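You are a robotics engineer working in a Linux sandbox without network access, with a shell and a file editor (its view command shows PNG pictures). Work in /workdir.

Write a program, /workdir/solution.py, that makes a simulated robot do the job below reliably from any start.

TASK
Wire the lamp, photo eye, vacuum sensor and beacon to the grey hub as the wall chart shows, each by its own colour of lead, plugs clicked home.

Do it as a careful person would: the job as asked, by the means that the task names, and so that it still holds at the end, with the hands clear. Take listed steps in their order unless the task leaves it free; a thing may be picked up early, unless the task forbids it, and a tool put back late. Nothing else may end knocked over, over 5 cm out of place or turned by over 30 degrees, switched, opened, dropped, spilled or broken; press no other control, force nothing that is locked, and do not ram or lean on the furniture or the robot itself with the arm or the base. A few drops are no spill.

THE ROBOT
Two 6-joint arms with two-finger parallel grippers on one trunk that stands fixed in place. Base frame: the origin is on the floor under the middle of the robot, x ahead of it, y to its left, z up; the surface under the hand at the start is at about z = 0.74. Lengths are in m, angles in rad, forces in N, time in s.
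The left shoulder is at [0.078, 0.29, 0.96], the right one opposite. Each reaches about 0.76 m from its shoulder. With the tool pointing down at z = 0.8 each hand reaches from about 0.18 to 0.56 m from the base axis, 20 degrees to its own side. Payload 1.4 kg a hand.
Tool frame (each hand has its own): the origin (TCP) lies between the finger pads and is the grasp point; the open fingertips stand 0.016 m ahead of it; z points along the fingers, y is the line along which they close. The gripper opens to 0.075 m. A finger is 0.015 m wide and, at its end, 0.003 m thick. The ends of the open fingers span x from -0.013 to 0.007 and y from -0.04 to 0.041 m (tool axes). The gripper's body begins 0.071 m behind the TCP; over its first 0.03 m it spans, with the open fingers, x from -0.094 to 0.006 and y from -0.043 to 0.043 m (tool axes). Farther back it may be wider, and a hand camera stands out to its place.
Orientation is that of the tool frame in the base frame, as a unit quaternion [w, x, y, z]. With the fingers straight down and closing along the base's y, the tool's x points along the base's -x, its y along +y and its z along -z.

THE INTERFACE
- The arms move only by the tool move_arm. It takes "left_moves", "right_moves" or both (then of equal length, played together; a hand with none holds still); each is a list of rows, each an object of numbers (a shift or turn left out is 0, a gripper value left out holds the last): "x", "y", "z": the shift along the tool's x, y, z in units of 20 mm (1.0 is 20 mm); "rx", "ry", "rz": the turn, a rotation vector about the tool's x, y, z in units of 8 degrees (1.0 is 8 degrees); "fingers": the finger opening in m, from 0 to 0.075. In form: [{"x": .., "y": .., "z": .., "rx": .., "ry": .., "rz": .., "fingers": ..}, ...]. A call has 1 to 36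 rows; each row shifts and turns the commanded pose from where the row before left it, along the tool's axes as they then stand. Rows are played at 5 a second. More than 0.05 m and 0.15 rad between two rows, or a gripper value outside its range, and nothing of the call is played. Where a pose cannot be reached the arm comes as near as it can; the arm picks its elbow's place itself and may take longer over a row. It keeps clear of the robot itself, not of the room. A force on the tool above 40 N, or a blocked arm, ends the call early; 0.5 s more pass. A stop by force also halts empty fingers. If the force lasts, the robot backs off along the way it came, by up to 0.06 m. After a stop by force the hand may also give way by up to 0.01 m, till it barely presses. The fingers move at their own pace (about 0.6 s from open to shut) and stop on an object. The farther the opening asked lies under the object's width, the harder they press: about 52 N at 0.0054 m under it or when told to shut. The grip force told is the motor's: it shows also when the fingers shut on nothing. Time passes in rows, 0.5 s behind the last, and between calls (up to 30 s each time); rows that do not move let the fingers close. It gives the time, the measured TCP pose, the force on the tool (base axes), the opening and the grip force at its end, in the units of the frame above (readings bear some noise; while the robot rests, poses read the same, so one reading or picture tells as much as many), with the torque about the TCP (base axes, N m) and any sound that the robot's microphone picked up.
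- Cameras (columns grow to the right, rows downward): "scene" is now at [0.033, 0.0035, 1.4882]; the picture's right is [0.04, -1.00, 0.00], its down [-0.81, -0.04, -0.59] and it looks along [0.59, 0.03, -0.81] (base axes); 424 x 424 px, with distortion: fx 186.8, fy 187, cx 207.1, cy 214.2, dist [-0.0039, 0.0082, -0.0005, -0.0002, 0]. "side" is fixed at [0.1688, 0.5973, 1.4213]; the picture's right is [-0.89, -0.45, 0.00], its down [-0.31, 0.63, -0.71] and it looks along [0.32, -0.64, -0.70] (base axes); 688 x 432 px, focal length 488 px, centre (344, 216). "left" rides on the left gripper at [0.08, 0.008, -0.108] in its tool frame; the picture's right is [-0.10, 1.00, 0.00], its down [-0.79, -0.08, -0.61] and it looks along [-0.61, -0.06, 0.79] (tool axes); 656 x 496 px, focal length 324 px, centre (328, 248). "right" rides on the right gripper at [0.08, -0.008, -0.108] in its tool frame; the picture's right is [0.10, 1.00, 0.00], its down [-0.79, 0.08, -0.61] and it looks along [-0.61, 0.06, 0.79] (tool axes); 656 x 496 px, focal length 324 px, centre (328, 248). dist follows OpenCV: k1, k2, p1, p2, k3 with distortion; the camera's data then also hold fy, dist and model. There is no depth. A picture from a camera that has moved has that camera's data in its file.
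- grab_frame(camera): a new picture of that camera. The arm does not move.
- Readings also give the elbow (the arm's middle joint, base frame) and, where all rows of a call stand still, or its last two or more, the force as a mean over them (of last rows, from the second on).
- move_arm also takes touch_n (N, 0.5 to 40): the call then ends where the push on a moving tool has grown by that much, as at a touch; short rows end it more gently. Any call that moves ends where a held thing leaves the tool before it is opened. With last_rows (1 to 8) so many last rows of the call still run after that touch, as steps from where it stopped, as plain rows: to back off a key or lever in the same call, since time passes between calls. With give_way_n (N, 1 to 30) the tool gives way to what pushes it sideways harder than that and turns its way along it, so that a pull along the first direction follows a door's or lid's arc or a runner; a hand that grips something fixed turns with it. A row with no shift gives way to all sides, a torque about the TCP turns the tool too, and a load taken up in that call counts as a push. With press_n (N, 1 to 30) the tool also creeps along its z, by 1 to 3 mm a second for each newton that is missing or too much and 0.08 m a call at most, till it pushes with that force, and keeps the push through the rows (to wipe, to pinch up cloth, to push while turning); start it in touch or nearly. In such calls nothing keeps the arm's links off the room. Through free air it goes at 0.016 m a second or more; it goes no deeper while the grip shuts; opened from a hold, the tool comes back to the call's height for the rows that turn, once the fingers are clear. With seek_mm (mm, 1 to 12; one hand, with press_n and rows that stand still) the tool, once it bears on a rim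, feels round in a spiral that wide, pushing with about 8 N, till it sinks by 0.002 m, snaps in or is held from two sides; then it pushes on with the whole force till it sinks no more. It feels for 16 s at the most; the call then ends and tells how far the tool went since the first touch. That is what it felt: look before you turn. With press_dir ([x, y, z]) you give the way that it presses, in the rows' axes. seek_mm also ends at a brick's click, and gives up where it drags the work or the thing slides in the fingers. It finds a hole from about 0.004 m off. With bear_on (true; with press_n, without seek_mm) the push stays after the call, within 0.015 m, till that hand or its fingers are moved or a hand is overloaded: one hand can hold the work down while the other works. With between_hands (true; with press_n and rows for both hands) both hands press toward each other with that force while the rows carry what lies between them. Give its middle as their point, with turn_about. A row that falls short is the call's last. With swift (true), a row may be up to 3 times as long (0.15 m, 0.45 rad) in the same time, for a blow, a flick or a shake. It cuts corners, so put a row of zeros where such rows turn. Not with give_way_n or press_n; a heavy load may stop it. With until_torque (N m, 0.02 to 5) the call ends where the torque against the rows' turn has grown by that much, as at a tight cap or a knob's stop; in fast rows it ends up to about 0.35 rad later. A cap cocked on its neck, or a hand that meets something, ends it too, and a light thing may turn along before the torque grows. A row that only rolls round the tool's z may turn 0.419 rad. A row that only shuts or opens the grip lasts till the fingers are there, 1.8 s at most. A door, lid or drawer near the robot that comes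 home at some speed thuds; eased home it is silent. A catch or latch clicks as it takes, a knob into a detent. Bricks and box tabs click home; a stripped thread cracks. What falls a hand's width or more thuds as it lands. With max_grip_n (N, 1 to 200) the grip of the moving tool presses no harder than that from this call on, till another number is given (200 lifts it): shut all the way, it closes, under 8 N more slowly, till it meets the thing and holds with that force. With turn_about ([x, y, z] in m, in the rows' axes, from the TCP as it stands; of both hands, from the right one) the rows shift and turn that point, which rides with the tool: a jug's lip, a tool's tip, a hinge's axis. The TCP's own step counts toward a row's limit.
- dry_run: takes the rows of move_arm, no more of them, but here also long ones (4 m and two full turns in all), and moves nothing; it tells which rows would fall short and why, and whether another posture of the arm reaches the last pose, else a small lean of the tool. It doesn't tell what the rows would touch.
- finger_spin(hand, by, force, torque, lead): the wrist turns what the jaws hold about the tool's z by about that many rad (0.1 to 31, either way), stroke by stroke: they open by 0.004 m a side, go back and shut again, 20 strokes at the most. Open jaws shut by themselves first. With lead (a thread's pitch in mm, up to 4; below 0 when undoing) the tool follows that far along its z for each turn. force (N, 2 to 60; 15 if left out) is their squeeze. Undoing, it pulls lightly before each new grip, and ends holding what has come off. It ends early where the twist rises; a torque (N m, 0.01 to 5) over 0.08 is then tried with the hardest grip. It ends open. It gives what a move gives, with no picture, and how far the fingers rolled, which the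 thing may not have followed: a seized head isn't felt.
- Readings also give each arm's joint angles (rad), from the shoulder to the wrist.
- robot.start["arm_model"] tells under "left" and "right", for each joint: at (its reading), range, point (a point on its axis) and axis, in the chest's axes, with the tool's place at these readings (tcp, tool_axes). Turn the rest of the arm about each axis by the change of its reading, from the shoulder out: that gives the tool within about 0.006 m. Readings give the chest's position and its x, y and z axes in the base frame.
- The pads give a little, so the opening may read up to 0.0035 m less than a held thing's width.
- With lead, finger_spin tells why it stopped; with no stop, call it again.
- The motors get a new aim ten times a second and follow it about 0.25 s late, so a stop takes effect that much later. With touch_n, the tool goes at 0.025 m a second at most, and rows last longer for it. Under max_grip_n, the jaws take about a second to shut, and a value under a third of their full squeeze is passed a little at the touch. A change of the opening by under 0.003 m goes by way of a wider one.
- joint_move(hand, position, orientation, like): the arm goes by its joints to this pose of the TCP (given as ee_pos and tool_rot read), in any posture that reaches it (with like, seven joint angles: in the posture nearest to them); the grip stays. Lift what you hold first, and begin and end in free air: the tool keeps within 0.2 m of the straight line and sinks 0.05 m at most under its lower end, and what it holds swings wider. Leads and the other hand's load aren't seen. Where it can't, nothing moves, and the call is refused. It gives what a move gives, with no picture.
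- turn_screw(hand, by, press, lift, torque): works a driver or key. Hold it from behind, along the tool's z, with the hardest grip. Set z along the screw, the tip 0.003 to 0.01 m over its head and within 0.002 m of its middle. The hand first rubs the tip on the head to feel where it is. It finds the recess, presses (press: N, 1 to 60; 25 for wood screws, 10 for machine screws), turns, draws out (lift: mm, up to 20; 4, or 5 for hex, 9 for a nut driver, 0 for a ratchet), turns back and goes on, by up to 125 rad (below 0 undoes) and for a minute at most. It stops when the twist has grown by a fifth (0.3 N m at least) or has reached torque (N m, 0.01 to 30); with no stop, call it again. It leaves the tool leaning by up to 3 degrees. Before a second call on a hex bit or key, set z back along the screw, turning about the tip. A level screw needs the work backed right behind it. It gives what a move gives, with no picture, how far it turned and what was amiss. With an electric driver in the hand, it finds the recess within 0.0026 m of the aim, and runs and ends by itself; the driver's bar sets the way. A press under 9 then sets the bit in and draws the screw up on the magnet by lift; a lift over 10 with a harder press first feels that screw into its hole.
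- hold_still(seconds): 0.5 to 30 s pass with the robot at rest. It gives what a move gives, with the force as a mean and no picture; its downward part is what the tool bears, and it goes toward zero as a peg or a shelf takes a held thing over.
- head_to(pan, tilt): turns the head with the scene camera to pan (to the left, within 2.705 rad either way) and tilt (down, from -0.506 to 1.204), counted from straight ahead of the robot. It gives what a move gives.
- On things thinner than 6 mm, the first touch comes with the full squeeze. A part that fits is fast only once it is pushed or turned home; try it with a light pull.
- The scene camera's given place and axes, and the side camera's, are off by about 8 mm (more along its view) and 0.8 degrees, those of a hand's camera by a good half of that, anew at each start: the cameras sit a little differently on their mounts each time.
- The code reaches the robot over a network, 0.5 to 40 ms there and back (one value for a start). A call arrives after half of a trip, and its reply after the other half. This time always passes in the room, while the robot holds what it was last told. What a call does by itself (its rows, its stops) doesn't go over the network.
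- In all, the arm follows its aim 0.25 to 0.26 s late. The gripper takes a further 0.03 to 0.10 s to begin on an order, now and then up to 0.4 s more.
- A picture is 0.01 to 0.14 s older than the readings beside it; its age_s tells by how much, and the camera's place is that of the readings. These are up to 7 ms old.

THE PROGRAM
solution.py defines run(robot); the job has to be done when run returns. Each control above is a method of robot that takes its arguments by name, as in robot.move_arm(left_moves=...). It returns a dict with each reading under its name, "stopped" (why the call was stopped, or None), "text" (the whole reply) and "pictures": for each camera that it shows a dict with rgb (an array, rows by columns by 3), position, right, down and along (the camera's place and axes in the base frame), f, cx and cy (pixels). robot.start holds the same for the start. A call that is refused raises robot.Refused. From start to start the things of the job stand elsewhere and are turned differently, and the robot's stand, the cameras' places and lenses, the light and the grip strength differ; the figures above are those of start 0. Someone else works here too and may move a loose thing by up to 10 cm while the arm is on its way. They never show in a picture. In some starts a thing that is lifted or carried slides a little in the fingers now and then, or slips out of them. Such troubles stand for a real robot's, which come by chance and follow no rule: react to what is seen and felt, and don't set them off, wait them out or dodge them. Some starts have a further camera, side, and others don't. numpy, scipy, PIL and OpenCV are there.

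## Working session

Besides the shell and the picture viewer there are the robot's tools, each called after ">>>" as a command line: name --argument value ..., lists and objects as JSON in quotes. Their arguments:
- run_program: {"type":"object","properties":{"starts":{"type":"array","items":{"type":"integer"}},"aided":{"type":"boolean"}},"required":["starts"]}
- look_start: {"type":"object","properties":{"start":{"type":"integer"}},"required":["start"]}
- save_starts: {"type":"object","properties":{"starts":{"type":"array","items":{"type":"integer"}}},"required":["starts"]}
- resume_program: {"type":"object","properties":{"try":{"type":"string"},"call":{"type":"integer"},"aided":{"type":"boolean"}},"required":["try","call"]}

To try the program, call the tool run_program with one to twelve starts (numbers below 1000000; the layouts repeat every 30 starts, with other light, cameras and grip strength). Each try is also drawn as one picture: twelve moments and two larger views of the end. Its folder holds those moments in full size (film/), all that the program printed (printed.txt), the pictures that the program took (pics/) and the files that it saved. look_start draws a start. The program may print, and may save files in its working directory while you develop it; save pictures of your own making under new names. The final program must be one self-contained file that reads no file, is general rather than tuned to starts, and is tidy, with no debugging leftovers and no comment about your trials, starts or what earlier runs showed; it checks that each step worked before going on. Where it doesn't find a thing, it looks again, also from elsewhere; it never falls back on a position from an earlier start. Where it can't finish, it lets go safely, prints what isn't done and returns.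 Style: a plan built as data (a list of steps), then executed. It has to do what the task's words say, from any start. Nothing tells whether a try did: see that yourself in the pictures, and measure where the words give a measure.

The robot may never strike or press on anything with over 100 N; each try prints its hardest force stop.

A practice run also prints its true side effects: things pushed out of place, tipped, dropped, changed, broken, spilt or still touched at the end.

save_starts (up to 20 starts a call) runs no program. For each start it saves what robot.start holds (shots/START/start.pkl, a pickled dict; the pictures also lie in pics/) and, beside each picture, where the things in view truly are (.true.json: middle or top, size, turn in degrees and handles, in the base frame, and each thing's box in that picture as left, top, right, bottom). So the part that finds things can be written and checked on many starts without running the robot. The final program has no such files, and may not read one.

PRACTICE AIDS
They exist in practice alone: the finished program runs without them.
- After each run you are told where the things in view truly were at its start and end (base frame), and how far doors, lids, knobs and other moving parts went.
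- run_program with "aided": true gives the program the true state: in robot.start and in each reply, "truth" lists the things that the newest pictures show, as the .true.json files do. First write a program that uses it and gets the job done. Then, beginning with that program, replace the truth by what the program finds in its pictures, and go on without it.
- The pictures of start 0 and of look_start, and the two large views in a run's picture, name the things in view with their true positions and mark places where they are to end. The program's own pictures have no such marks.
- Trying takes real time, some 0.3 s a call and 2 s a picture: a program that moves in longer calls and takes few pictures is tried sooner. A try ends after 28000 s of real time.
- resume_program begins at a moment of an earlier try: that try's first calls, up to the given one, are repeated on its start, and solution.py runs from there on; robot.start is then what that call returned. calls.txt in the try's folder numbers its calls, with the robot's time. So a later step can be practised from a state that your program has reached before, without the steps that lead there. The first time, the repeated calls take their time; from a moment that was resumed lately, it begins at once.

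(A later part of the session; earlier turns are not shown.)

```bash
cd /workdir && cat src/e_job.py
```

```text
# ---------------------------------------------------------------- choosing poses

FRONT_GRIP, REAR_GRIP, GRIP_SPACING = 0.0175, -0.002, 0.0195
PICK_OPENING, PINCH_OPENING, TAKE_OPENING, RELEASE_OPENING = 0.027, 0.013, 0.04, 0.03
# Angles in degrees from the fingers' direction to the plug's, toward the camera, and what each costs.
PASSING_ANGLES = {-105: 0, -90: 0.1, -120: 0.25, 98: 0.3, 111: 0.45, 125: 1.3}
SHIFTING_ANGLES = {-55: 0.4, -70: 0.1, -90: 0, -120: 0.2, 60: 0.4, 90: 0.1, 115: 0.5}
PINCHING_ANGLES = {-70: 0.5, -90: 0, -110: 0.5, 70: 0.5, 90: 0, 110: 0.5}
SEATING_ANGLES = {0: 0, -8: 0.2, 15: 0.3, -15: 0.45, 30: 1.2, -28: 1.3, -40: 1.8}
TRAILING = 0.7


@dataclass
class TableGrasp:
    """A way to have the fingers round a lying plug."""
    cost: float
    arm: Arm
    plug: Plug
    along: float
    opening: float
    angle: float
    roll: float

    def pose(self):
        yaw = np.arctan2(self.plug.axis[1], self.plug.axis[0])
        R = grasp_axes(heading(yaw), closing_line(yaw, heading(yaw), self.roll + np.pi * (self.angle > 0)), self.angle)
        centre = np.minimum(self.plug.centre, [np.inf, np.inf, TABLE + BODY_RADIUS + 0.001])
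        return centre + self.along * heading(yaw) - R @ PAD, R


def spare_room(gaps, balls, centre, growth):
    """The least gap, after an allowance that grows with the distance from the work."""
    return (gaps - growth * np.clip(norm(balls - centre) - 0.02, 0, 0.2)).min(-1)


def closing_line(yaw, axis, roll):
    level = np.cross(UP, heading(yaw))
    return level * np.cos(roll)[..., None] + np.cross(axis, level) * np.sin(roll)[..., None]


def held_angle(plug):
    return np.arctan2(plug.axis[0], plug.axis[2])


def held_along(plug):
    return (PAD - plug.centre) @ plug.axis


def plug_in_hand(colour, angle, along):
    axis = np.array([np.sin(angle), 0, np.cos(angle)])
    return Plug(colour, PAD - along * axis, axis)


def lifted(p, R):
    back = p - 0.025 * R[..., 2]
    return back + UP * np.maximum(TRAVEL_FLOOR + 0.035 - back[..., 2:], 0.02)


def table_grasp(arm, plug, along, angles, opening=PICK_OPENING):
    """The cheapest grasp at one place along a lying plug."""
    angle, roll = np.radians(grid(list(angles), [0, 8, -8, 16, -16, 24, -24, 32, -32]))
    p, R = TableGrasp(0, arm, plug, along, opening, angle, roll).pose()
    q = arm.joints_for(p, R)
    cost = np.maximum(arm.effort(q), arm.effort(arm.joints_for(lifted(p, R), R))) + 8 * roll ** 2
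    cost += np.repeat(list(angles.values()), len(angle) // len(angles))
    balls = arm_balls(arm.hand, q, opening)
    over_table = np.where(BALL_RADII > 0.006, balls[..., 2] - TABLE, 1)
    gaps = [arm.bench.distance(balls) - 0.002, arm.bench.lying_distance(balls, plug.centre), over_table]
    spare = spare_room(np.minimum.reduce(gaps) - BALL_RADII, balls, plug.centre + along * plug.axis, 0.06)
    cost += np.where(spare > -0.0035, 300 * np.maximum(0.003 - spare, 0), np.inf)
    best = cost.argmin()
    return TableGrasp(cost[best], arm, plug, along, opening, angle[best], roll[best])


def clutter(bench, plug, along, opening=PICK_OPENING):
    """The share of the ground between a plug and the outsides of the open fingers that leads cover."""
    out = np.arange(0.008, opening / 2 + 0.005, 0.001)
    s, across = grid(np.linspace(-0.007, 0.007, 8), np.r_[-out, out])
    points = plug.centre + np.outer(along + s, plug.axis) + np.outer(across, np.cross(UP, plug.axis))
    others = bench.covered(points, [colour for colour in COLOURS if colour != plug.colour])
    return np.mean(others | bench.covered(points, [plug.colour]) & (abs(across) > 0.011))


def lead_bearing(span, R):
    """A lead leaves the hand toward the camera: the angle of that from the wall's side, by way of its other socket."""
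    return (np.arctan2(np.sign(span[1]) * R[..., 1, 0], R[..., 0, 0]) - 0.35) % (2 * np.pi) + 0.35


def seating_pose(arm, held, name):
    """The cheapest turn of the hand about the plug in this socket: cost and tool axes."""
    socket = arm.bench.sockets[name]
    upright = Rotation.align_vectors([-UP], [held.axis])[0].as_matrix()
    R = turn(np.outer(np.arange(72) * np.pi / 36, UP)) @ upright
    p = socket + SEATED * UP - R @ held.centre
    q, above = arm.joints_for(p, R), arm.joints_for(p + 0.06 * UP, R)
    cost = np.maximum(arm.effort(q), arm.effort(above)) - 0.1 * norm(q - arm.joints)
    if arm.bench.cramped:
        bearing = lead_bearing(arm.bench.span(name), R)
        least = bearing[np.isfinite(cost)].min(initial=np.pi)
        cost += 0.4 * abs(bearing - TRAILING) + np.maximum(bearing - 2, 0) + 4 * np.clip(least - 1.6, 0, 0.6)
    else:
        cost += 0.1 * R[:, 0, 0]
    spare = np.minimum.reduce([spare_room(arm.room(at, RELEASE_OPENING), arm_balls(arm.hand, at, RELEASE_OPENING), socket, 0.06)
                               for at in (q, above)])
    cost += np.where(spare > 0.002, 100 * np.maximum(0.01 - spare, 0), np.inf)
    # A push is an aim far below the hand, and the robot takes no aim that lies in its own body.
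    pushing = arm_balls(arm.hand, q, 0.013) - 0.055 * UP
    cost += np.clip(100 * (BALL_RADII - box_distance(pushing, *PLATFORM)).max(-1), 0, 1.5)
    return cost.min(), R[cost.argmin()]


def seating_costs(arm, sockets):
    """For each angle at which the arm could hold a plug to seat it in one of the sockets, the cost."""
    costs = {angle: cost + min(seating_pose(arm, plug_in_hand(None, np.radians(angle), REAR_GRIP), name)[0] + extra
                               for name, extra in sockets.items()) for angle, cost in SEATING_ANGLES.items()}
    return {angle: cost for angle, cost in costs.items() if np.isfinite(cost)}


def plan_approach(arm, name, R):
    """Postures that bring the plug over its socket; if cramped, from the wall's side, with the lead trailing there."""
    span, cramped = arm.bench.span(name), arm.bench.cramped
    axes = turn(np.outer(cramped * np.sign(span[1]) * np.linspace(TRAILING - lead_bearing(span, R), 0, 30), UP)) @ R
    behind, high, low = grid([0.14, 0.1, 0.06], span[1] / 4, [0.1, 0.08]), grid(0, 0, [0.1, 0.075, 0.05]), grid(0, 0, 0.04)
    for offsets in (behind, high, low) if cramped else (high,):
        pins = arm.bench.sockets[name] + np.transpose(offsets)[:, None]
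        q = arm.joints_for(pins + PIN_END * UP - axes @ arm.held.centre, axes)
        yield from q[(arm.margin(q) > 0.07) & (arm.room(q, 0.013).min(-1) > 0.008)][:1]


def passing_costs(arms, sockets):
    """For each giver and angle at which it could hold a plug, the extra cost of getting it seated by the other hand."""
    def misfit(angle, spread):
        return np.inf if angle > 0 and spread < 110 else 0.025 * abs(spread - 108)

    table = []
    for giver in arms:
        seating = seating_costs(giver.other, sockets).items()
        table.append([cost + min((onward + misfit(angle, abs(angle) + other) for other, onward in seating), default=np.inf)
                      for angle, cost in PASSING_ANGLES.items()])
    return {giver: dict(zip(PASSING_ANGLES, costs - np.min(table, initial=10))) for giver, costs in zip(arms, table)}


def turning_cost(giver, plug):
    """Plugs are passed on pointing to the giver's side; turning one that way drags its lead about."""
    return 0.4 * np.arccos(np.clip(plug.axis @ heading(np.radians(-70 * SIDE[giver.hand])), -1, 1))


def taking_way(p, R):
    """The taker comes down on the lead from above, then forward along it."""
    return [p - 0.05 * R[..., 2] + 0.05 * UP, p - 0.04 * R[..., 2] + 0.006 * UP, p - 0.022 * R[..., 2], p]


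def plan_passing(giver, sockets):
    """The giver's posture, and the taker's place along the plug, angle and line of closing; None if there is no way.

    The giver stays steep, so that the lead cannot come to lie on it.
    """
    bench, taker, held = giver.bench, giver.other, giver.held
    now, angles = held.moved(*giver.pose), seating_costs(taker, sockets)
    along = min(REAR_GRIP, held_along(held) - GRIP_SPACING)
    if not angles or along < -0.009:
        return None
    behind, y, z, yaw, dip = grid([0.02, 0.07, 0.12, 0.17], np.linspace(-0.16, 0.16, 5), [0.89, 0.92, 0.95],
                                  np.radians(np.arange(0, 360, 15)), np.radians([0, 10, 20, 30, 40]))
    place, axis = np.c_[bench.hub[0] + behind, y, z], heading(yaw) * np.cos(dip)[:, None] - np.outer(np.sin(dip), UP)
    rolls = np.radians(np.arange(-45, 46, 15)) + np.pi * (held_angle(held) > 0)
    R = grasp_axes(axis[:, None], closing_line(yaw[:, None], axis[:, None], rolls), held_angle(held))
    giving = giver.joints_for(place[:, None] - R @ held.centre, R)
    giving_cost = giver.effort(giving) + np.where(R[..., 2, 2] < -0.62, 1.5 * R[..., 2, 2], np.inf)
    giving_cost += (3 * norm((place - now.centre)[:, :2]) + 5 * abs(z - 0.925) + 6 * np.maximum(0.11 - behind, 0)
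                    + 0.3 * np.arccos(np.clip(heading(yaw) @ now.axis, -1, 1)))[:, None]
    good = np.isfinite(giving_cost).any(1) & bench.within_reach(held.colour, place, axis)
    place, axis, yaw, giving, giving_cost = (values[good] for values in (place, axis, yaw, giving, giving_cost))
    tilt, angle = np.radians(grid([0, 15, -15, 30, -30, 180, 165, 195, 150, 210], list(angles)))
    R = grasp_axes(axis[:, None], closing_line(yaw[:, None], axis[:, None], tilt), angle)
    way = [taker.joints_for(p, R) for p in taking_way((place + along * axis)[:, None] - R @ PAD, R)]
    taking_cost = np.maximum(taker.effort(way[0]), taker.effort(way[-1])) + 1.5 * R[..., 2, 2] + 1.5 * np.sin(tilt) ** 2
    taking_cost += np.tile(list(angles.values()), len(tilt) // len(angles)) - 0.25 * R[..., 2, 0]
    cost = giving_cost[:, :, None] + taking_cost[:, None]
    choices = np.argwhere(np.isfinite(cost))
    choices = choices[np.argsort(cost[tuple(choices.T)])]
    stages = [(0.013, way[-1], TAKE_OPENING), (0.013, way[-1], 0.013), (RELEASE_OPENING, way[-1], 0.013)]
    for batch in np.array_split(choices[:40000], 100):
        for giver_width, taking, taker_width in stages + [(0.013, q, TAKE_OPENING) for q in way[:-1]]:
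            k, g, t = batch.T
            mine, theirs = arm_balls(giver.hand, giving[k, g], giver_width), arm_balls(taker.hand, taking[k, t], taker_width)
            room = np.minimum(bench.distance(mine, True), bench.distance(theirs, True)) - BALL_RADII
            batch = batch[(spare_room(gaps_between(mine, theirs), mine, place[k, None], 0.12) > 0.0025) & (room.min(-1) > 0.012)]
        for k, g, t in batch:
            return giving[k, g], along, angle[t], R[k, t, :, 1]
    return None


def plan_laying(arm, sockets):
    """Where to lay the held plug so that it is easy to pick up for passing on."""
    bench, now = arm.bench, arm.held.moved(*arm.pose)
    givers = passing_costs((arm, arm.other), sockets)
    angle = np.degrees(held_angle(arm.held))
    angles = {np.copysign(np.clip(abs(angle), 58, 125), angle): 0}
    options = []
    for x, y, yaw in zip(*grid([0.08, 0.12, 0.16], np.linspace(-0.2, 0.2, 9), np.arange(12) * np.pi / 6)):
        plug = Plug(now.colour, np.array([bench.hub[0] + x, y, TABLE + BODY_RADIUS]), heading(yaw))
        grasp = table_grasp(arm, plug, held_along(arm.held), angles)
        if np.isfinite(grasp.cost) and bench.within_reach(plug.colour, plug.centre, plug.axis):
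            grasp.cost += 3 * norm(plug.centre - now.centre) + 0.5 * np.arccos(np.clip(plug.axis @ now.axis, -1, 1))
            grasp.cost += 12 * max((now.centre - plug.centre) @ now.axis, 0)
            grasp.cost += crowding(bench, plug.centre + 0.01 * plug.axis, plug.colour)
            grasp.cost += min(8, *(table_grasp(giver, plug, FRONT_GRIP, costs).cost + turning_cost(giver, plug)
                                   for giver, costs in givers.items()))
            options.append(grasp)
    return min(options, key=lambda grasp: grasp.cost, default=None)


def plan_swinging(arm, pinch, socket):
    """The cost and the tool poses for turning a pinched lead round its plug, away from the robot."""
    share = np.linspace(0, 1, 13)[:, None, None]
    first, way, lean = grid(np.r_[-0.4, 0, 0.4, 2.74, 3.14, 3.54], [1, -1], [0, 0.2, -0.2])
    bearing = np.arctan2(*(pinch - socket)[1::-1])
    yaws = share * (way * (-way * bearing % (2 * np.pi)))[:, None] * UP
    swings = turn(yaws.reshape(-1, 3)).reshape(*yaws.shape, 3)
    R = turn(np.outer(lean, [0, 1, 0])) @ swings @ turn(np.outer(first, UP)) @ FINGERS_DOWN
    rise = np.sin(np.pi * share)
    p = socket + swings @ (pinch - socket) * (1 - rise * [0.3, 0.3, 0]) + 0.012 * rise * UP
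    q, above = arm.joints_for(p, R), arm.joints_for(p + 0.07 * UP, R)
    free = np.cumprod((np.minimum(arm.margin(q), arm.margin(above)) > 0.07) & (arm.room(q, 0.02).min(-1) > 0), 0)
    cost = 0.2 * abs(np.sin(first)) + abs(lean) - 0.3 * free.sum(0) + 0.1 * norm(q[0] - arm.joints)
    cost = np.where(free[6], cost, np.inf)
    best = cost.argmin()
    return cost[best], arm, list(zip(p[:, best], R[:, best]))[:free[:, best].sum()]


def crowding(bench, place, colour):
    """A cost for the other leads round a place on the table."""
    around = place + np.arange(0.004, 0.04, 0.004)[:, None, None] * CIRCLE
    return 15 * bench.covered(around, [other for other in COLOURS if other != colour]).mean()
```

```bash
cd /workdir && cat src/f_job.py
```

```text
# ---------------------------------------------------------------- the job

PORTS, DEVICES = ("X1", "X2", "X3", "X4"), ("lamp", "eye", "vacuum", "beacon")
SURVEY_VIEWS, MOST_STEPS, MOST_SETBACKS, MOST_SWINGS, MOST_SECONDS = 10, 36, 8, 6, 4000
PUSHES = (11, 20, 27)
SHIFTING_COST, DRAGGING_COST = 4.3, 8.8


class Wiring:
    def __init__(self, robot):
        self.bench = Bench()
        self.arms = [Arm(robot, hand, self.bench) for hand in SIDE]
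        self.arms[0].other, self.arms[1].other = self.arms[::-1]
        self.last_known = {}
        self.tried = []
        self.doubted = []

    @property
    def holder(self):
        return next((arm for arm in self.arms if arm.held), None)

    def arm(self, hand):
        return self.arms[list(SIDE).index(hand)]

    def missing(self):
        return [(colour, name) for colour, ends in self.bench.chart.items() for name in ends if name not in self.bench.plugged]

    # ---- getting to know the bench

    def find_row(self):
        for x, arm in itertools.product((0.33, 0.26, 0.4, 0.3, 0.36), self.arms):
            if arm.sighting_count() == 0:
                known = bool(self.bench.calibration.sightings)
                with suppress(Setback):
                    arm.look_at(self.bench.hub * [known, 1, 1] + [x - 0.33 * known, -0.07 * SIDE[arm.hand], 0], 0.29)
        if not all(arm.sighting_count() for arm in self.arms):
            raise Setback("the row of sockets is not found")

    def calibrate(self, hand):
        """Find the camera's mount over the bare table, then the arm's errors from unlike views of the row."""
        arm = self.arm(hand)
        arm.other.park()
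        best = 0
        for across in (0.22, 0.1, 0.3):
            above = np.array([min(self.bench.hub[0] + 0.1, 0.47), self.bench.hub[1] - across * SIDE[hand], 0.88])
            with suppress(Setback):
                arm.travel(arm.joints_for(above, FINGERS_DOWN))
            shots = []
            for width in (0.012, 0.04, OPEN):
                arm.grip(width)
                shots.append((arm.picture(), arm.width))
            mount, share = fit_mount(hand, shots)
            if share > best:
                best, self.bench.calibration.mounts[hand] = share, mount
            if best > 0.6:
                break
        target = self.bench.hub + [0.02, -0.04 * SIDE[hand], 0]
        visited = [arm.joints]
        while arm.sighting_count() < SURVEY_VIEWS:
            if len(visited) > 3 * SURVEY_VIEWS:
                raise Setback(f"the {hand} camera does not make out the sockets")
            q, _ = arm.viewpoints(target, [0.22, 0.29], [0.15, 0.45, 0.8])
            novelty = norm(q[:, None] - np.array(visited)).min(1)
            visited.append(q[np.argmax(novelty - 0.45 * norm(q - arm.joints))])
            with suppress(Setback):
                arm.travel(visited[-1])
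                self.bench.note(arm.look(learn=True))

    def read_chart(self):
        middle = np.array([self.bench.hub[0] + WALL_BEHIND, self.bench.hub[1], 0.93])
        labels = {colour: [] for colour in COLOURS}
        for rises, arm, k in itertools.product(((0.05, -0.07), (0, -0.11), (0.1, -0.04)), self.arms, (0, 1)):
            with suppress(Setback):
                arm.other.park()
                q, _ = arm.viewpoints(middle + rises[k] * UP, [0.32, 0.38], [0.9, 1.1, 1.3])
                R = forward(arm.hand, q)[1]
                arm.travel(q[np.argmin(arm.effort(q) - 2 * (R @ CLEAR_SIGHT)[:, 0] + 2 * abs(R[:, 2, 1]))], OPEN)
                view = arm.look()
                for colour in COLOURS:
                    labels[colour] += chart_labels(view, middle, colour)
            if all(labels.values()):
                ports, devices = (read_words([[pair[end] for pair in pairs] for pairs in labels.values()], words)
                                  for end, words in enumerate((PORTS, DEVICES)))
                if ports and devices:
                    self.bench.chart = dict(zip(COLOURS, zip(ports, devices)))
                    return
        raise Setback("the wall chart cannot be read")

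    def look_down_on(self, place, distance=0.26):
        """A view of a place by the hand that gets the better one."""
        def cost(arm):
            with suppress(Setback):
                return arm.best_viewpoint(place, distance)[0]
            return np.inf

        for arm in sorted(self.arms, key=cost):
            with suppress(Setback):
                return arm.look_at(place, distance)
        raise Setback("neither camera can get a view")

    def inspect(self):
        """Look whether a socket that was filled shows its hole again, and deal with any plug that was heard to pop."""
        bench, popped = self.bench, "pop" in self.bench.heard
        bench.heard.discard("pop")
        unseen = [name for name in ROW if name in bench.plugged]
        while unseen:
            view = self.look_down_on(bench.sockets[unseen.pop(0)] - [0, 0.06, 0])
            spots = ring_spots(view)
            for name, colour in list(bench.plugged.items()):
                socket = bench.sockets[name]
                if (norm(view.on_level(spots, socket[2]) - socket) < 0.008).any():
                    del bench.plugged[name]
                    self.last_known[colour], popped = socket, False
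                if name in unseen and (name not in bench.plugged or stands_at(view, colour, socket)):
                    unseen.remove(name)
        if popped:
            self.doubted = list(bench.plugged)

    # ---- picking a plug up

    def search(self, colour):
        """Look for loose plugs of a colour that lie flat: where they last were, then all over the table."""
        hub = self.bench.hub * [1, 1, 0] + TABLE * UP
        places = [self.last_known[colour] * [1, 1, 0] + TABLE * UP] if colour in self.last_known else []
        places += [plug.centre for plug in self.bench.lying if plug.colour == colour]
        scan = [hub + [x, y, 0] for x in (0.03, 0.2) for y in (0, 0.17, -0.17, 0.34, -0.34)]
        places += sorted(scan, key=lambda place: norm(place - (places or [hub])[0]))
        suspects = 0
        while places and suspects < 3:
            with suppress(Setback):
                view = self.look_down_on(places.pop(0))
                if plugs := [plug for plug in self.bench.note(view) if plug.colour == colour]:
                    return plugs
                if len(thick := self.bench.plug_places(view, colour)) > 2:
                    self.last_known[colour] = thick[norm(thick - np.median(thick, 0)).argmin()]
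                    places.insert(0, self.last_known[colour] + [0.05 * suspects, 0, 0])
                    suspects += 1
        return []

    def doubt(self, grasp):
        """A cost for grasps like those that were tried before."""
        return sum(1 + (old.arm is grasp.arm) + (old.along == grasp.along) for old in self.tried
                   if norm(old.plug.centre - grasp.plug.centre) < 0.012)

    def pick(self, colour, sockets):
        plugs, options = self.search(colour), []
        for arm, passing in passing_costs(self.arms, sockets).items():
            for plug, (opening, tight) in itertools.product(plugs, ((PICK_OPENING, 0), (0.021, 0.5))):
                # The other plug is dragged along with this one, and must not end up against the row.
                tight += sum(35 * np.clip(self.bench.hub[0] + 0.1 - other.centre[0], 0, 0.06) for other in plugs
                             if other.centre[0] < plug.centre[0])
                ways = [(along, passing, extra + turning_cost(arm, plug)) for along, extra in ((FRONT_GRIP, 0), (0.0145, 0.6))]
                for along, angles, extra in ways + [(along, SHIFTING_ANGLES, SHIFTING_COST) for along in (0.003, -0.006)]:
                    grasp = table_grasp(arm, plug, along, angles, opening)
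                    grasp.cost += extra + tight + 10 * clutter(self.bench, plug, along, opening) + self.doubt(grasp)
                    options.append(grasp)
        grasp = min(options, key=lambda option: option.cost, default=None)
        if grasp:
            self.last_known[colour] = grasp.plug.centre
        if not grasp or grasp.cost > DRAGGING_COST:
            return self.drag(colour)
        self.tried.append(grasp)
        arm, (p, R) = grasp.arm, grasp.pose()

        def look_again(view, place_spread):
            plug, share = track_plug(view, grasp.plug, 0.012, 0.2, place_spread, LYING_SPREADS[1])
            if share < 0.45:
                raise Setback(f"the {colour} plug is no longer where it was")
            grasp.plug = plug
            return grasp.pose()

        spread = LYING_SPREADS[0]
        if grasp.angle > 0 or abs(grasp.roll) > 0.2:
            p, R = look_again(arm.look_at(grasp.plug.centre, 0.22, R), spread)
            spread = [0.001, 0.001, 0.004]
        self.hover(grasp)
        p, R = look_again(arm.look(), spread)
        self.descend(grasp)
        if not arm.take(grasp.plug):
            raise Setback(f"the fingers did not close on the {colour} plug alone")
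        self.bench.lying = [plug for plug in self.bench.lying if norm(plug.centre - grasp.plug.centre) > 0.01]
        arm.slide(lifted(p, R), R, 0.015, rest=1)
        return arm.check_held(arm.look())

    @staticmethod
    def hover(grasp):
        arm, (p, R) = grasp.arm, grasp.pose()
        arm.other.park()
        arm.travel(arm.joints_for(lifted(p, R), R), grasp.opening, rest=0)
        arm.slide(p - 0.025 * R[:, 2], R, 0.02, rest=1)

    @staticmethod
    def descend(grasp):
        arm, (p, R) = grasp.arm, grasp.pose()
        arm.settle(p - 0.02 * R[:, 2], R, 0.002, R[:, 2], 0.007)
        arm.settle(p + 0.0055 * UP, R, 0.0013, UP, 0.002)
        arm.settle(p + 0.0005 * UP, R, 0.001, UP, 0.001, steps=1)
        if arm.pose[0][2] - p[2] > 0.003:
            arm.shift(-0.005 * UP)
        if norm(arm.pose[0] - p) > 0.006:
            raise Setback("the fingers have come down on something")

    def drag(self, colour):
        """Pinch the lead near a loose plug that cannot be picked up as it lies, and draw it into the open."""
        bench = self.bench
        end = self.last_known.get(colour, bench.hub) * [1, 1, 0] + TABLE * UP
        view = self.look_down_on(np.array([np.clip(end[0], bench.hub[0] + 0.04, 0.58), end[1], TABLE]))
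        plugs = [plug for plug in bench.note(view) if plug.colour == colour]
        places, directions = find_cable(view, colour)
        pieces = [Plug(colour, places[k], directions[k]) for k in np.flatnonzero(bench.in_the_open(view, places))]
        pieces += [Plug(colour, plug.centre - 0.026 * plug.axis - 0.002 * UP, plug.axis) for plug in plugs]
        options = []
        for piece, arm, (opening, tight) in itertools.product(pieces, self.arms, ((0.022, 0), (PINCH_OPENING, 0.6))):
            grasp = table_grasp(arm, piece, 0, PINCHING_ANGLES, opening)
            grasp.cost += tight + 40 * norm(piece.centre - end) + self.doubt(grasp)
            options.append(grasp)
        grasp = min(options, key=lambda option: option.cost, default=None)
        if not grasp or not np.isfinite(grasp.cost):
            self.tried.clear()
            raise Setback(f"the {colour} lead offers no hold")
        self.tried.append(grasp)
        arm, (p, R) = grasp.arm, grasp.pose()
        goals = np.transpose(grid(bench.hub[0] + np.arange(0.08, 0.2, 0.02), np.arange(-0.3, 0.31, 0.03), [TABLE]))
        costs = arm.effort(arm.joints_for(p + goals - end, R)) + 4 * abs(goals[:, 1]) + 10 * abs(norm(goals - end) - 0.08)
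        costs += 100 * np.maximum(0.01 - arm.room(arm.joints_for(p + goals - end, R), PICK_OPENING).min(-1), 0)
        costs += 6 * abs(goals[:, 0] - min(bench.hub[0] + 0.14, 0.5)) + [crowding(bench, goal, colour) for goal in goals]
        way = goals[costs.argmin()] - end
        self.hover(grasp)
        self.descend(grasp)
        arm.grip(0)
        high = p + np.clip(norm(grasp.plug.centre - end), 0.05, 0.1) * UP
        share = arm.draw([(place, R) for place in np.linspace(high, high + way, 5)], 0.013) / 5
        arm.slide(arm.pose[0] * [1, 1, 0] + (p[2] + 0.006) * UP, R)
        self.last_known[colour] = end + share * way
        self.let_go(arm)

    def put_down(self, arm, sockets):
        if grasp := plan_laying(arm, sockets):
            p, R = grasp.pose()
            arm.other.park()
            arm.travel(arm.joints_for(lifted(p, R), R), rest=0)
            ends = p + (arm.held.centre + np.outer([-0.02, PIN_END], arm.held.axis)) @ R.T
            arm.slide(p + max(TABLE + 0.003 - ends[:, 2].min(), 0) * UP, R, rest=1)
        self.let_go(arm)

    def let_go(self, arm):
        if arm.held:
            self.last_known[arm.held.colour] = arm.pose[0]
        arm.held = None
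        if arm.width < RELEASE_OPENING - 0.004:
            arm.grip(RELEASE_OPENING)
        p, R = arm.pose
        arm.slide(p - 0.025 * R[:, 2], R)
        arm.slide(lifted(p + 0.03 * UP, R), R, 0.02)

    # ---- passing it to the other hand

    def pass_over(self, giver, posture, along, angle, closing):
        taker, planned = giver.other, giver.held

        def taking_pose(plug):
            R = grasp_axes(plug.axis, unit(closing - plug.axis * (plug.axis @ closing)), angle)
            return plug.centre + along * plug.axis - R @ PAD, R

        taker.park()
        giver.travel(posture)
        giver.check_held(giver.look(learn=True))
        if norm(giver.held.centre - planned.centre) > 0.004 or giver.held.axis @ planned.axis < 0.985:
            raise Setback("the plug has slid in the fingers")
        p, R = taking_pose(giver.held.moved(*giver.pose))
        above, behind, close, _ = taking_way(p, R)
        taker.travel(taker.joints_for(above, R), TAKE_OPENING, rest=0)
        try:
            taker.slide(behind, R, 0.02)
            best, plug = 0, None
            for aside in (0, 1, -1):
                taker.slide(close + 0.009 * aside * R[:, 1], R @ turn([0.14 * aside, 0, 0]), rest=1)
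                found, share = track_plug(taker.look(), giver.held.moved(*giver.pose), 0.014, 0, [0.002] * 3, [0.012] * 3)
                if share > best:
                    best, plug = share, found
                if best > 0.78:
                    break
            if best < 0.45 or giver.width < GRIP_RANGE[0]:
                raise Setback(f"the {taker.hand} camera does not make out the offered plug")
            p, R = taking_pose(plug)
            taker.settle(p - 0.014 * R[:, 2], R, 0.003, R[:, 2], 0.006)
            taker.settle(p, R, 0.0011, R[:, 1], 0.001)
            if not taker.take(plug):
                raise Setback(f"the {taker.hand} fingers did not close on the plug alone")
        except Setback:
            taker.grip(TAKE_OPENING)
            taker.slide(behind, R)
            taker.slide(above, R, 0.02)
            raise
        giver.held = None
        giver.grip(RELEASE_OPENING)
        p, R = giver.pose
        giver.slide(p - 0.045 * R[:, 2], R, 0.015)
        giver.park()

    # ---- seating it

    def seat(self, arm, name, R):
        bench = self.bench

        def over(place, height):
            axes = Rotation.align_vectors([-UP], [R @ arm.held.axis])[0].as_matrix() @ R
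            return place + (PIN_END + height) * UP - axes @ arm.held.centre, axes

        def look():
            view = arm.look(learn=True)
            arm.check_held(view)
            if (R @ arm.held.axis)[2] > -0.98:
                raise Setback("the plug has turned in the fingers")
            return find_ring(view, bench.sockets[name], 0.008)

        arm.other.park()
        for posture in plan_approach(arm, name, R):
            arm.travel(posture, rest=0)
        arm.slide(*over(bench.sockets[name], 0.04), 0.016)
        sight = unit(R @ (arm.held.centre - nominal_mount(arm.hand)[0]))
        aside = unit(R[:, 0] * [1, 1, 0]) * (-0.02 if sight[2] < -0.93 else 0)
        for offset in (aside, 0.018 * R[:, 1], -0.018 * R[:, 1]):
            arm.slide(*over(bench.sockets[name] + offset, 0.02), 0.016, rest=1)
            if (ring := look()) is not None:
                break
        else:
            ring = bench.sockets[name]
        for reach in (0.01, 0.013):
            arm.settle(*over(ring, 0.009), 0.002, UP, 0.004)
            if (closer := look()) is not None:
                ring = closer
            bench.heard.discard("snap")
            arm.settle(*over(ring, 0.004), 0.0007, UP, 0.002)
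            arm.settle(*over(ring, -0.004), 0.001, UP, 0.002, steps=3)
            p, axes = arm.aim
            if not self.push_home(arm, ring):
                spiral = [p + reach * share * heading(share * 9 * np.pi) for share in np.linspace(0.25, 1, 33)]
                arm.play([(place - 0.002 * UP, axes) for place in [p, *spiral, p]])
                self.push_home(arm, ring)
            if "snap" in bench.heard:
                bench.plugged[name] = colour = arm.held.colour
                self.tried.clear()
                arm.held = None
                self.last_known.pop(colour, None)
                return self.let_go(arm)
            arm.slide(*over(ring, 0.016))
        arm.setbacks += 2
        raise Setback(f"the plug does not click home in {name}")

    def push_home(self, arm, ring):
        """Push the plug in harder and harder, and tell whether it clicked."""
        collar = arm.held.centre + SEATED * arm.held.axis
        for push in PUSHES:
            arm.exert(-push * UP, collar)
            p, R = arm.pose
            if "snap" in self.bench.heard or (push > PUSHES[0] and (p + R @ collar - ring)[2] > 0.005):
                break
        arm.exert(0 * UP, collar)
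        return "snap" in self.bench.heard

    def press_again(self, name):
        """Take hold of a plug that may have come loose in its socket and push it home."""
        bench = self.bench
        colour, socket = bench.plugged.pop(name), bench.sockets[name]
        held = plug_in_hand(colour, 0, REAR_GRIP)
        (cost, R), arm = min(((seating_pose(arm, held, name), arm) for arm in self.arms), key=lambda option: option[0][0])
        bench.plugged[name] = colour
        if not np.isfinite(cost):
            raise Setback(f"the plug in {name} is out of reach")
        plug = Plug(colour, socket + (SEATED + 0.003) * UP, -UP)
        p = plug.centre - R @ held.centre
        arm.other.park()
        arm.travel(arm.joints_for(p + 0.09 * UP, R), TAKE_OPENING, rest=0)
        arm.slide(p + 0.035 * UP, R, rest=1)
        found, share = track_plug(arm.look(learn=True), plug, 0.008, 0, [0.0015, 0.0015, 0.003], [0.01] * 3)
        plug = found if share > 0.6 else plug
        p = plug.centre - R @ held.centre
        arm.settle(p + 0.025 * UP, R, 0.002, UP, 0.006)
        arm.settle(p, R, 0.0013, UP, 0.002)
        bench.heard.discard("snap")
        if arm.take(plug) and self.push_home(arm, socket):
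            self.doubted.clear()
        arm.held = None
        self.let_go(arm)

    # ---- keeping the leads off the robot

    def loops_on_robot(self):
        """For each lead that reaches the edge of the robot's platform, a place on either strand just short of that."""
        bench = self.bench
        x, y, z = grid([-0.008, 0.002, 0.028], np.arange(-0.42, 0.42, 0.002), np.arange(-0.05, 0.026, 0.005))
        places, count = PLATFORM_EDGE + np.c_[x, y, z], 0
        misses = {colour: np.zeros(len(places)) for colour in COLOURS}
        for across in np.linspace(*np.clip(bench.hub[1] + np.array([-0.25, 0.25]), -0.28, 0.28), 7):
            view = self.look_down_on(PLATFORM_EDGE + [0.02, across, 0], 0.22)
            pixels = view.project(places)
            past_housings = bench.housing_distance(view.on_level(pixels, TABLE + 0.02), ("lamp", "eye")) > 0.008
            shown = view.shows(places) & (past_housings | (x > 0.01)) & ((view.place[0] > PLATFORM_EDGE[0]) | (z >= 0))
            count += shown
            for colour, miss in misses.items():
                gaps = cv2.distanceTransform(1 - view.mask[colour], cv2.DIST_L2, 5)
                np.maximum(miss, shown * sample(gaps, pixels) / view.scale(places), out=miss)
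        loops = []
        for colour, miss in misses.items():
            detour = sum(norm(places - bench.sockets[end] - PLUG_TOP) for end in self.bench.chart[colour])
            lead = (miss < 0.002) & (count > 1) & (detour < LOOP_LENGTH)
            if len(touching := places[lead & (x < 0.01)]):
                strands = places[lead & (x > 0.01)]
                strands = strands[norm(strands[:, None] - touching).min(1) < 0.05]
                for way, choice in itertools.product((1, -1), [strands if len(strands) else touching]):
                    strand = choice[way * choice[:, 1] > (way * choice[:, 1]).max() - 0.016]
                    loops.append((colour, np.array([places[:, 0].max(), *np.median(strand[:, 1:], 0)])))
        return loops

    def swing_away(self, colour, strand):
        pinch = np.minimum(strand - 0.004 * UP, [np.inf, np.inf, PLATFORM_EDGE[2]])
        socket = min((self.bench.sockets[end] for end in self.bench.chart[colour]), key=lambda place: norm(place - pinch))
        cost, arm, poses = min((plan_swinging(arm, pinch, socket) for arm in self.arms), key=lambda plan: plan[0])
        if not np.isfinite(cost):
            raise Setback(f"the {colour} lead is out of reach")
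        p, R = poses[0]
        arm.other.park()
        arm.travel(arm.joints_for(p + 0.07 * UP, R), 0.05, rest=0)
        arm.slide(p + 0.02 * UP, R)
        arm.settle(p, R, 0.003, UP, 0.003, steps=3)
        arm.grip(0)
        if arm.draw(poses, 0.01) == len(poses):
            p, R = poses[-1]
            outward = unit((p - socket) * [1, 1, 0])
            arm.grip(0.008)
            arm.draw([(p + s * outward - min(s, p[2] - socket[2] - 0.04) * UP, R) for s in np.arange(0.008, 0.13, 0.008)], 0.008)
        arm.grip(0.05)
        p, R = arm.pose
        arm.slide(p + 0.07 * UP, R)

    def tidy(self):
        """Turn away the loops of lead that have come to rest on the robot."""
        if self.bench.standoff > LOOP_LENGTH / 2:
            return
        for rounds_left in range(MOST_SWINGS, -1, -1):
            with suppress(Setback):
                if not (loops := self.loops_on_robot()):
                    return
                if rounds_left:
                    self.attempt(self.swing_away, *loops[rounds_left % len(loops)])
        print("not done: a lead may still touch the robot")

    # ---- one lead after the other

    def advance(self, colour, sockets):
        """Do the next thing that brings a plug of this colour nearer to one of the sockets."""
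        arm = self.holder
        if arm is None:
            return self.pick(colour, sockets)
        if arm.width < 0.001:
            return self.let_go(arm)
        if arm.width > GRIP_RANGE[0] and arm.setbacks < 3:
            if held_along(arm.held) < 0.008 and arm.held.axis[2] > 0.5:
                options = {name: seating_pose(arm, arm.held, name) for name in sockets}
                name = min(options, key=lambda n: options[n][0] + sockets[n])
                if np.isfinite(options[name][0]):
                    return self.seat(arm, name, options[name][1])
            if passing := plan_passing(arm, sockets):
                return self.pass_over(arm, *passing)
        return self.put_down(arm, sockets) if arm.setbacks < 6 else self.let_go(arm)

    def recover(self):
        """Bring hands that a setback has left among the things up into the clear."""
        for arm in self.arms:
            arm.setbacks += 1
            p, R = arm.pose
            with suppress(Setback):
                if arm.held and self.bench.plugged_distance(p + R @ arm.held.centre) < 0:
                    arm.held = None
                if arm.held and p[2] < OVER_LEADS - 0.01:
                    arm.slide(p + (OVER_LEADS - p[2]) * UP, R)
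                elif not arm.held and (p[2] < TRAVEL_FLOOR + 0.025 or arm.width < GRIP_RANGE[1]):
                    self.let_go(arm)

    def attempt(self, action, *arguments):
        try:
            action(*arguments)
            for arm in self.arms:
                arm.setbacks = 0
        except Setback as setback:
            print(f"setback: {setback}")
            self.recover()

    def connect(self, colour, port, device):
        reluctance = {device: 0, port: 3.5} if self.bench.cramped else {port: 0, device: 0.8}
        for _ in range(MOST_STEPS):
            sockets = {name: extra for name, extra in reluctance.items() if name not in self.bench.plugged}
            if not sockets or self.arms[0].setbacks > MOST_SETBACKS or self.arms[0].reply["time"] > MOST_SECONDS:
                break
            self.attempt(self.advance, colour, sockets)
        if self.holder:
            self.attempt(self.put_down, self.holder, {port: 0})
        if self.holder:
            self.attempt(self.let_go, self.holder)
        for arm in self.arms:
            arm.setbacks = 0

    def secure(self, always):
        """Check the seated plugs, if one was heard to pop or in any case."""
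        if always or "pop" in self.bench.heard:
            self.attempt(self.inspect)
        while self.doubted:
            self.attempt(self.press_again, self.doubted.pop())

    def hindrance(self, first, later):
        """How much the loop of a lead, once connected, is in the way of a later lead's plugs and sockets."""
        a, b = (self.bench.sockets[name] for name in self.bench.chart[first])
        detours = [norm(plug.centre - a) + norm(plug.centre - b) for plug in self.bench.lying if plug.colour == later]
        spanned = [dot(self.bench.sockets[name] - a, self.bench.sockets[name] - b) < 0 for name in self.bench.chart[later]]
        return np.clip((LOOP_LENGTH - np.array(detours)) / 0.1, 0, 1).sum() + 0.4 * sum(spanned)

    def plan_wiring(self):
        """The steps that are still to do, in the order in which the leads hinder each other least."""
        orders = itertools.permutations(dict(self.missing()))
        colours = min(orders, key=lambda order: sum(self.hindrance(*pair) for pair in itertools.combinations(order, 2)))
        steps = [step for colour in colours for step in (("connect", colour, *self.bench.chart[colour]), ("secure", False))]
        return steps and steps + [("tidy",), ("secure", True)]

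    def stand_clear(self):
        for arm in self.arms + self.arms[:1]:
            with suppress(Setback):
                arm.park(0.1)

    def execute(self, plan):
        for name, *arguments in plan:
            getattr(self, name)(*arguments)


def run(robot):
    job = Wiring(robot)
    try:
        job.execute([("find_row",), ("calibrate", "right"), ("calibrate", "left"), ("read_chart",)])
        for _ in range(3):
            job.execute(job.plan_wiring())
    except Setback as setback:
        print(f"not finished: {setback}")
    job.stand_clear()
    for colour, name in job.missing():
        print(f"not done: the {colour} lead is not plugged into {name}")
```

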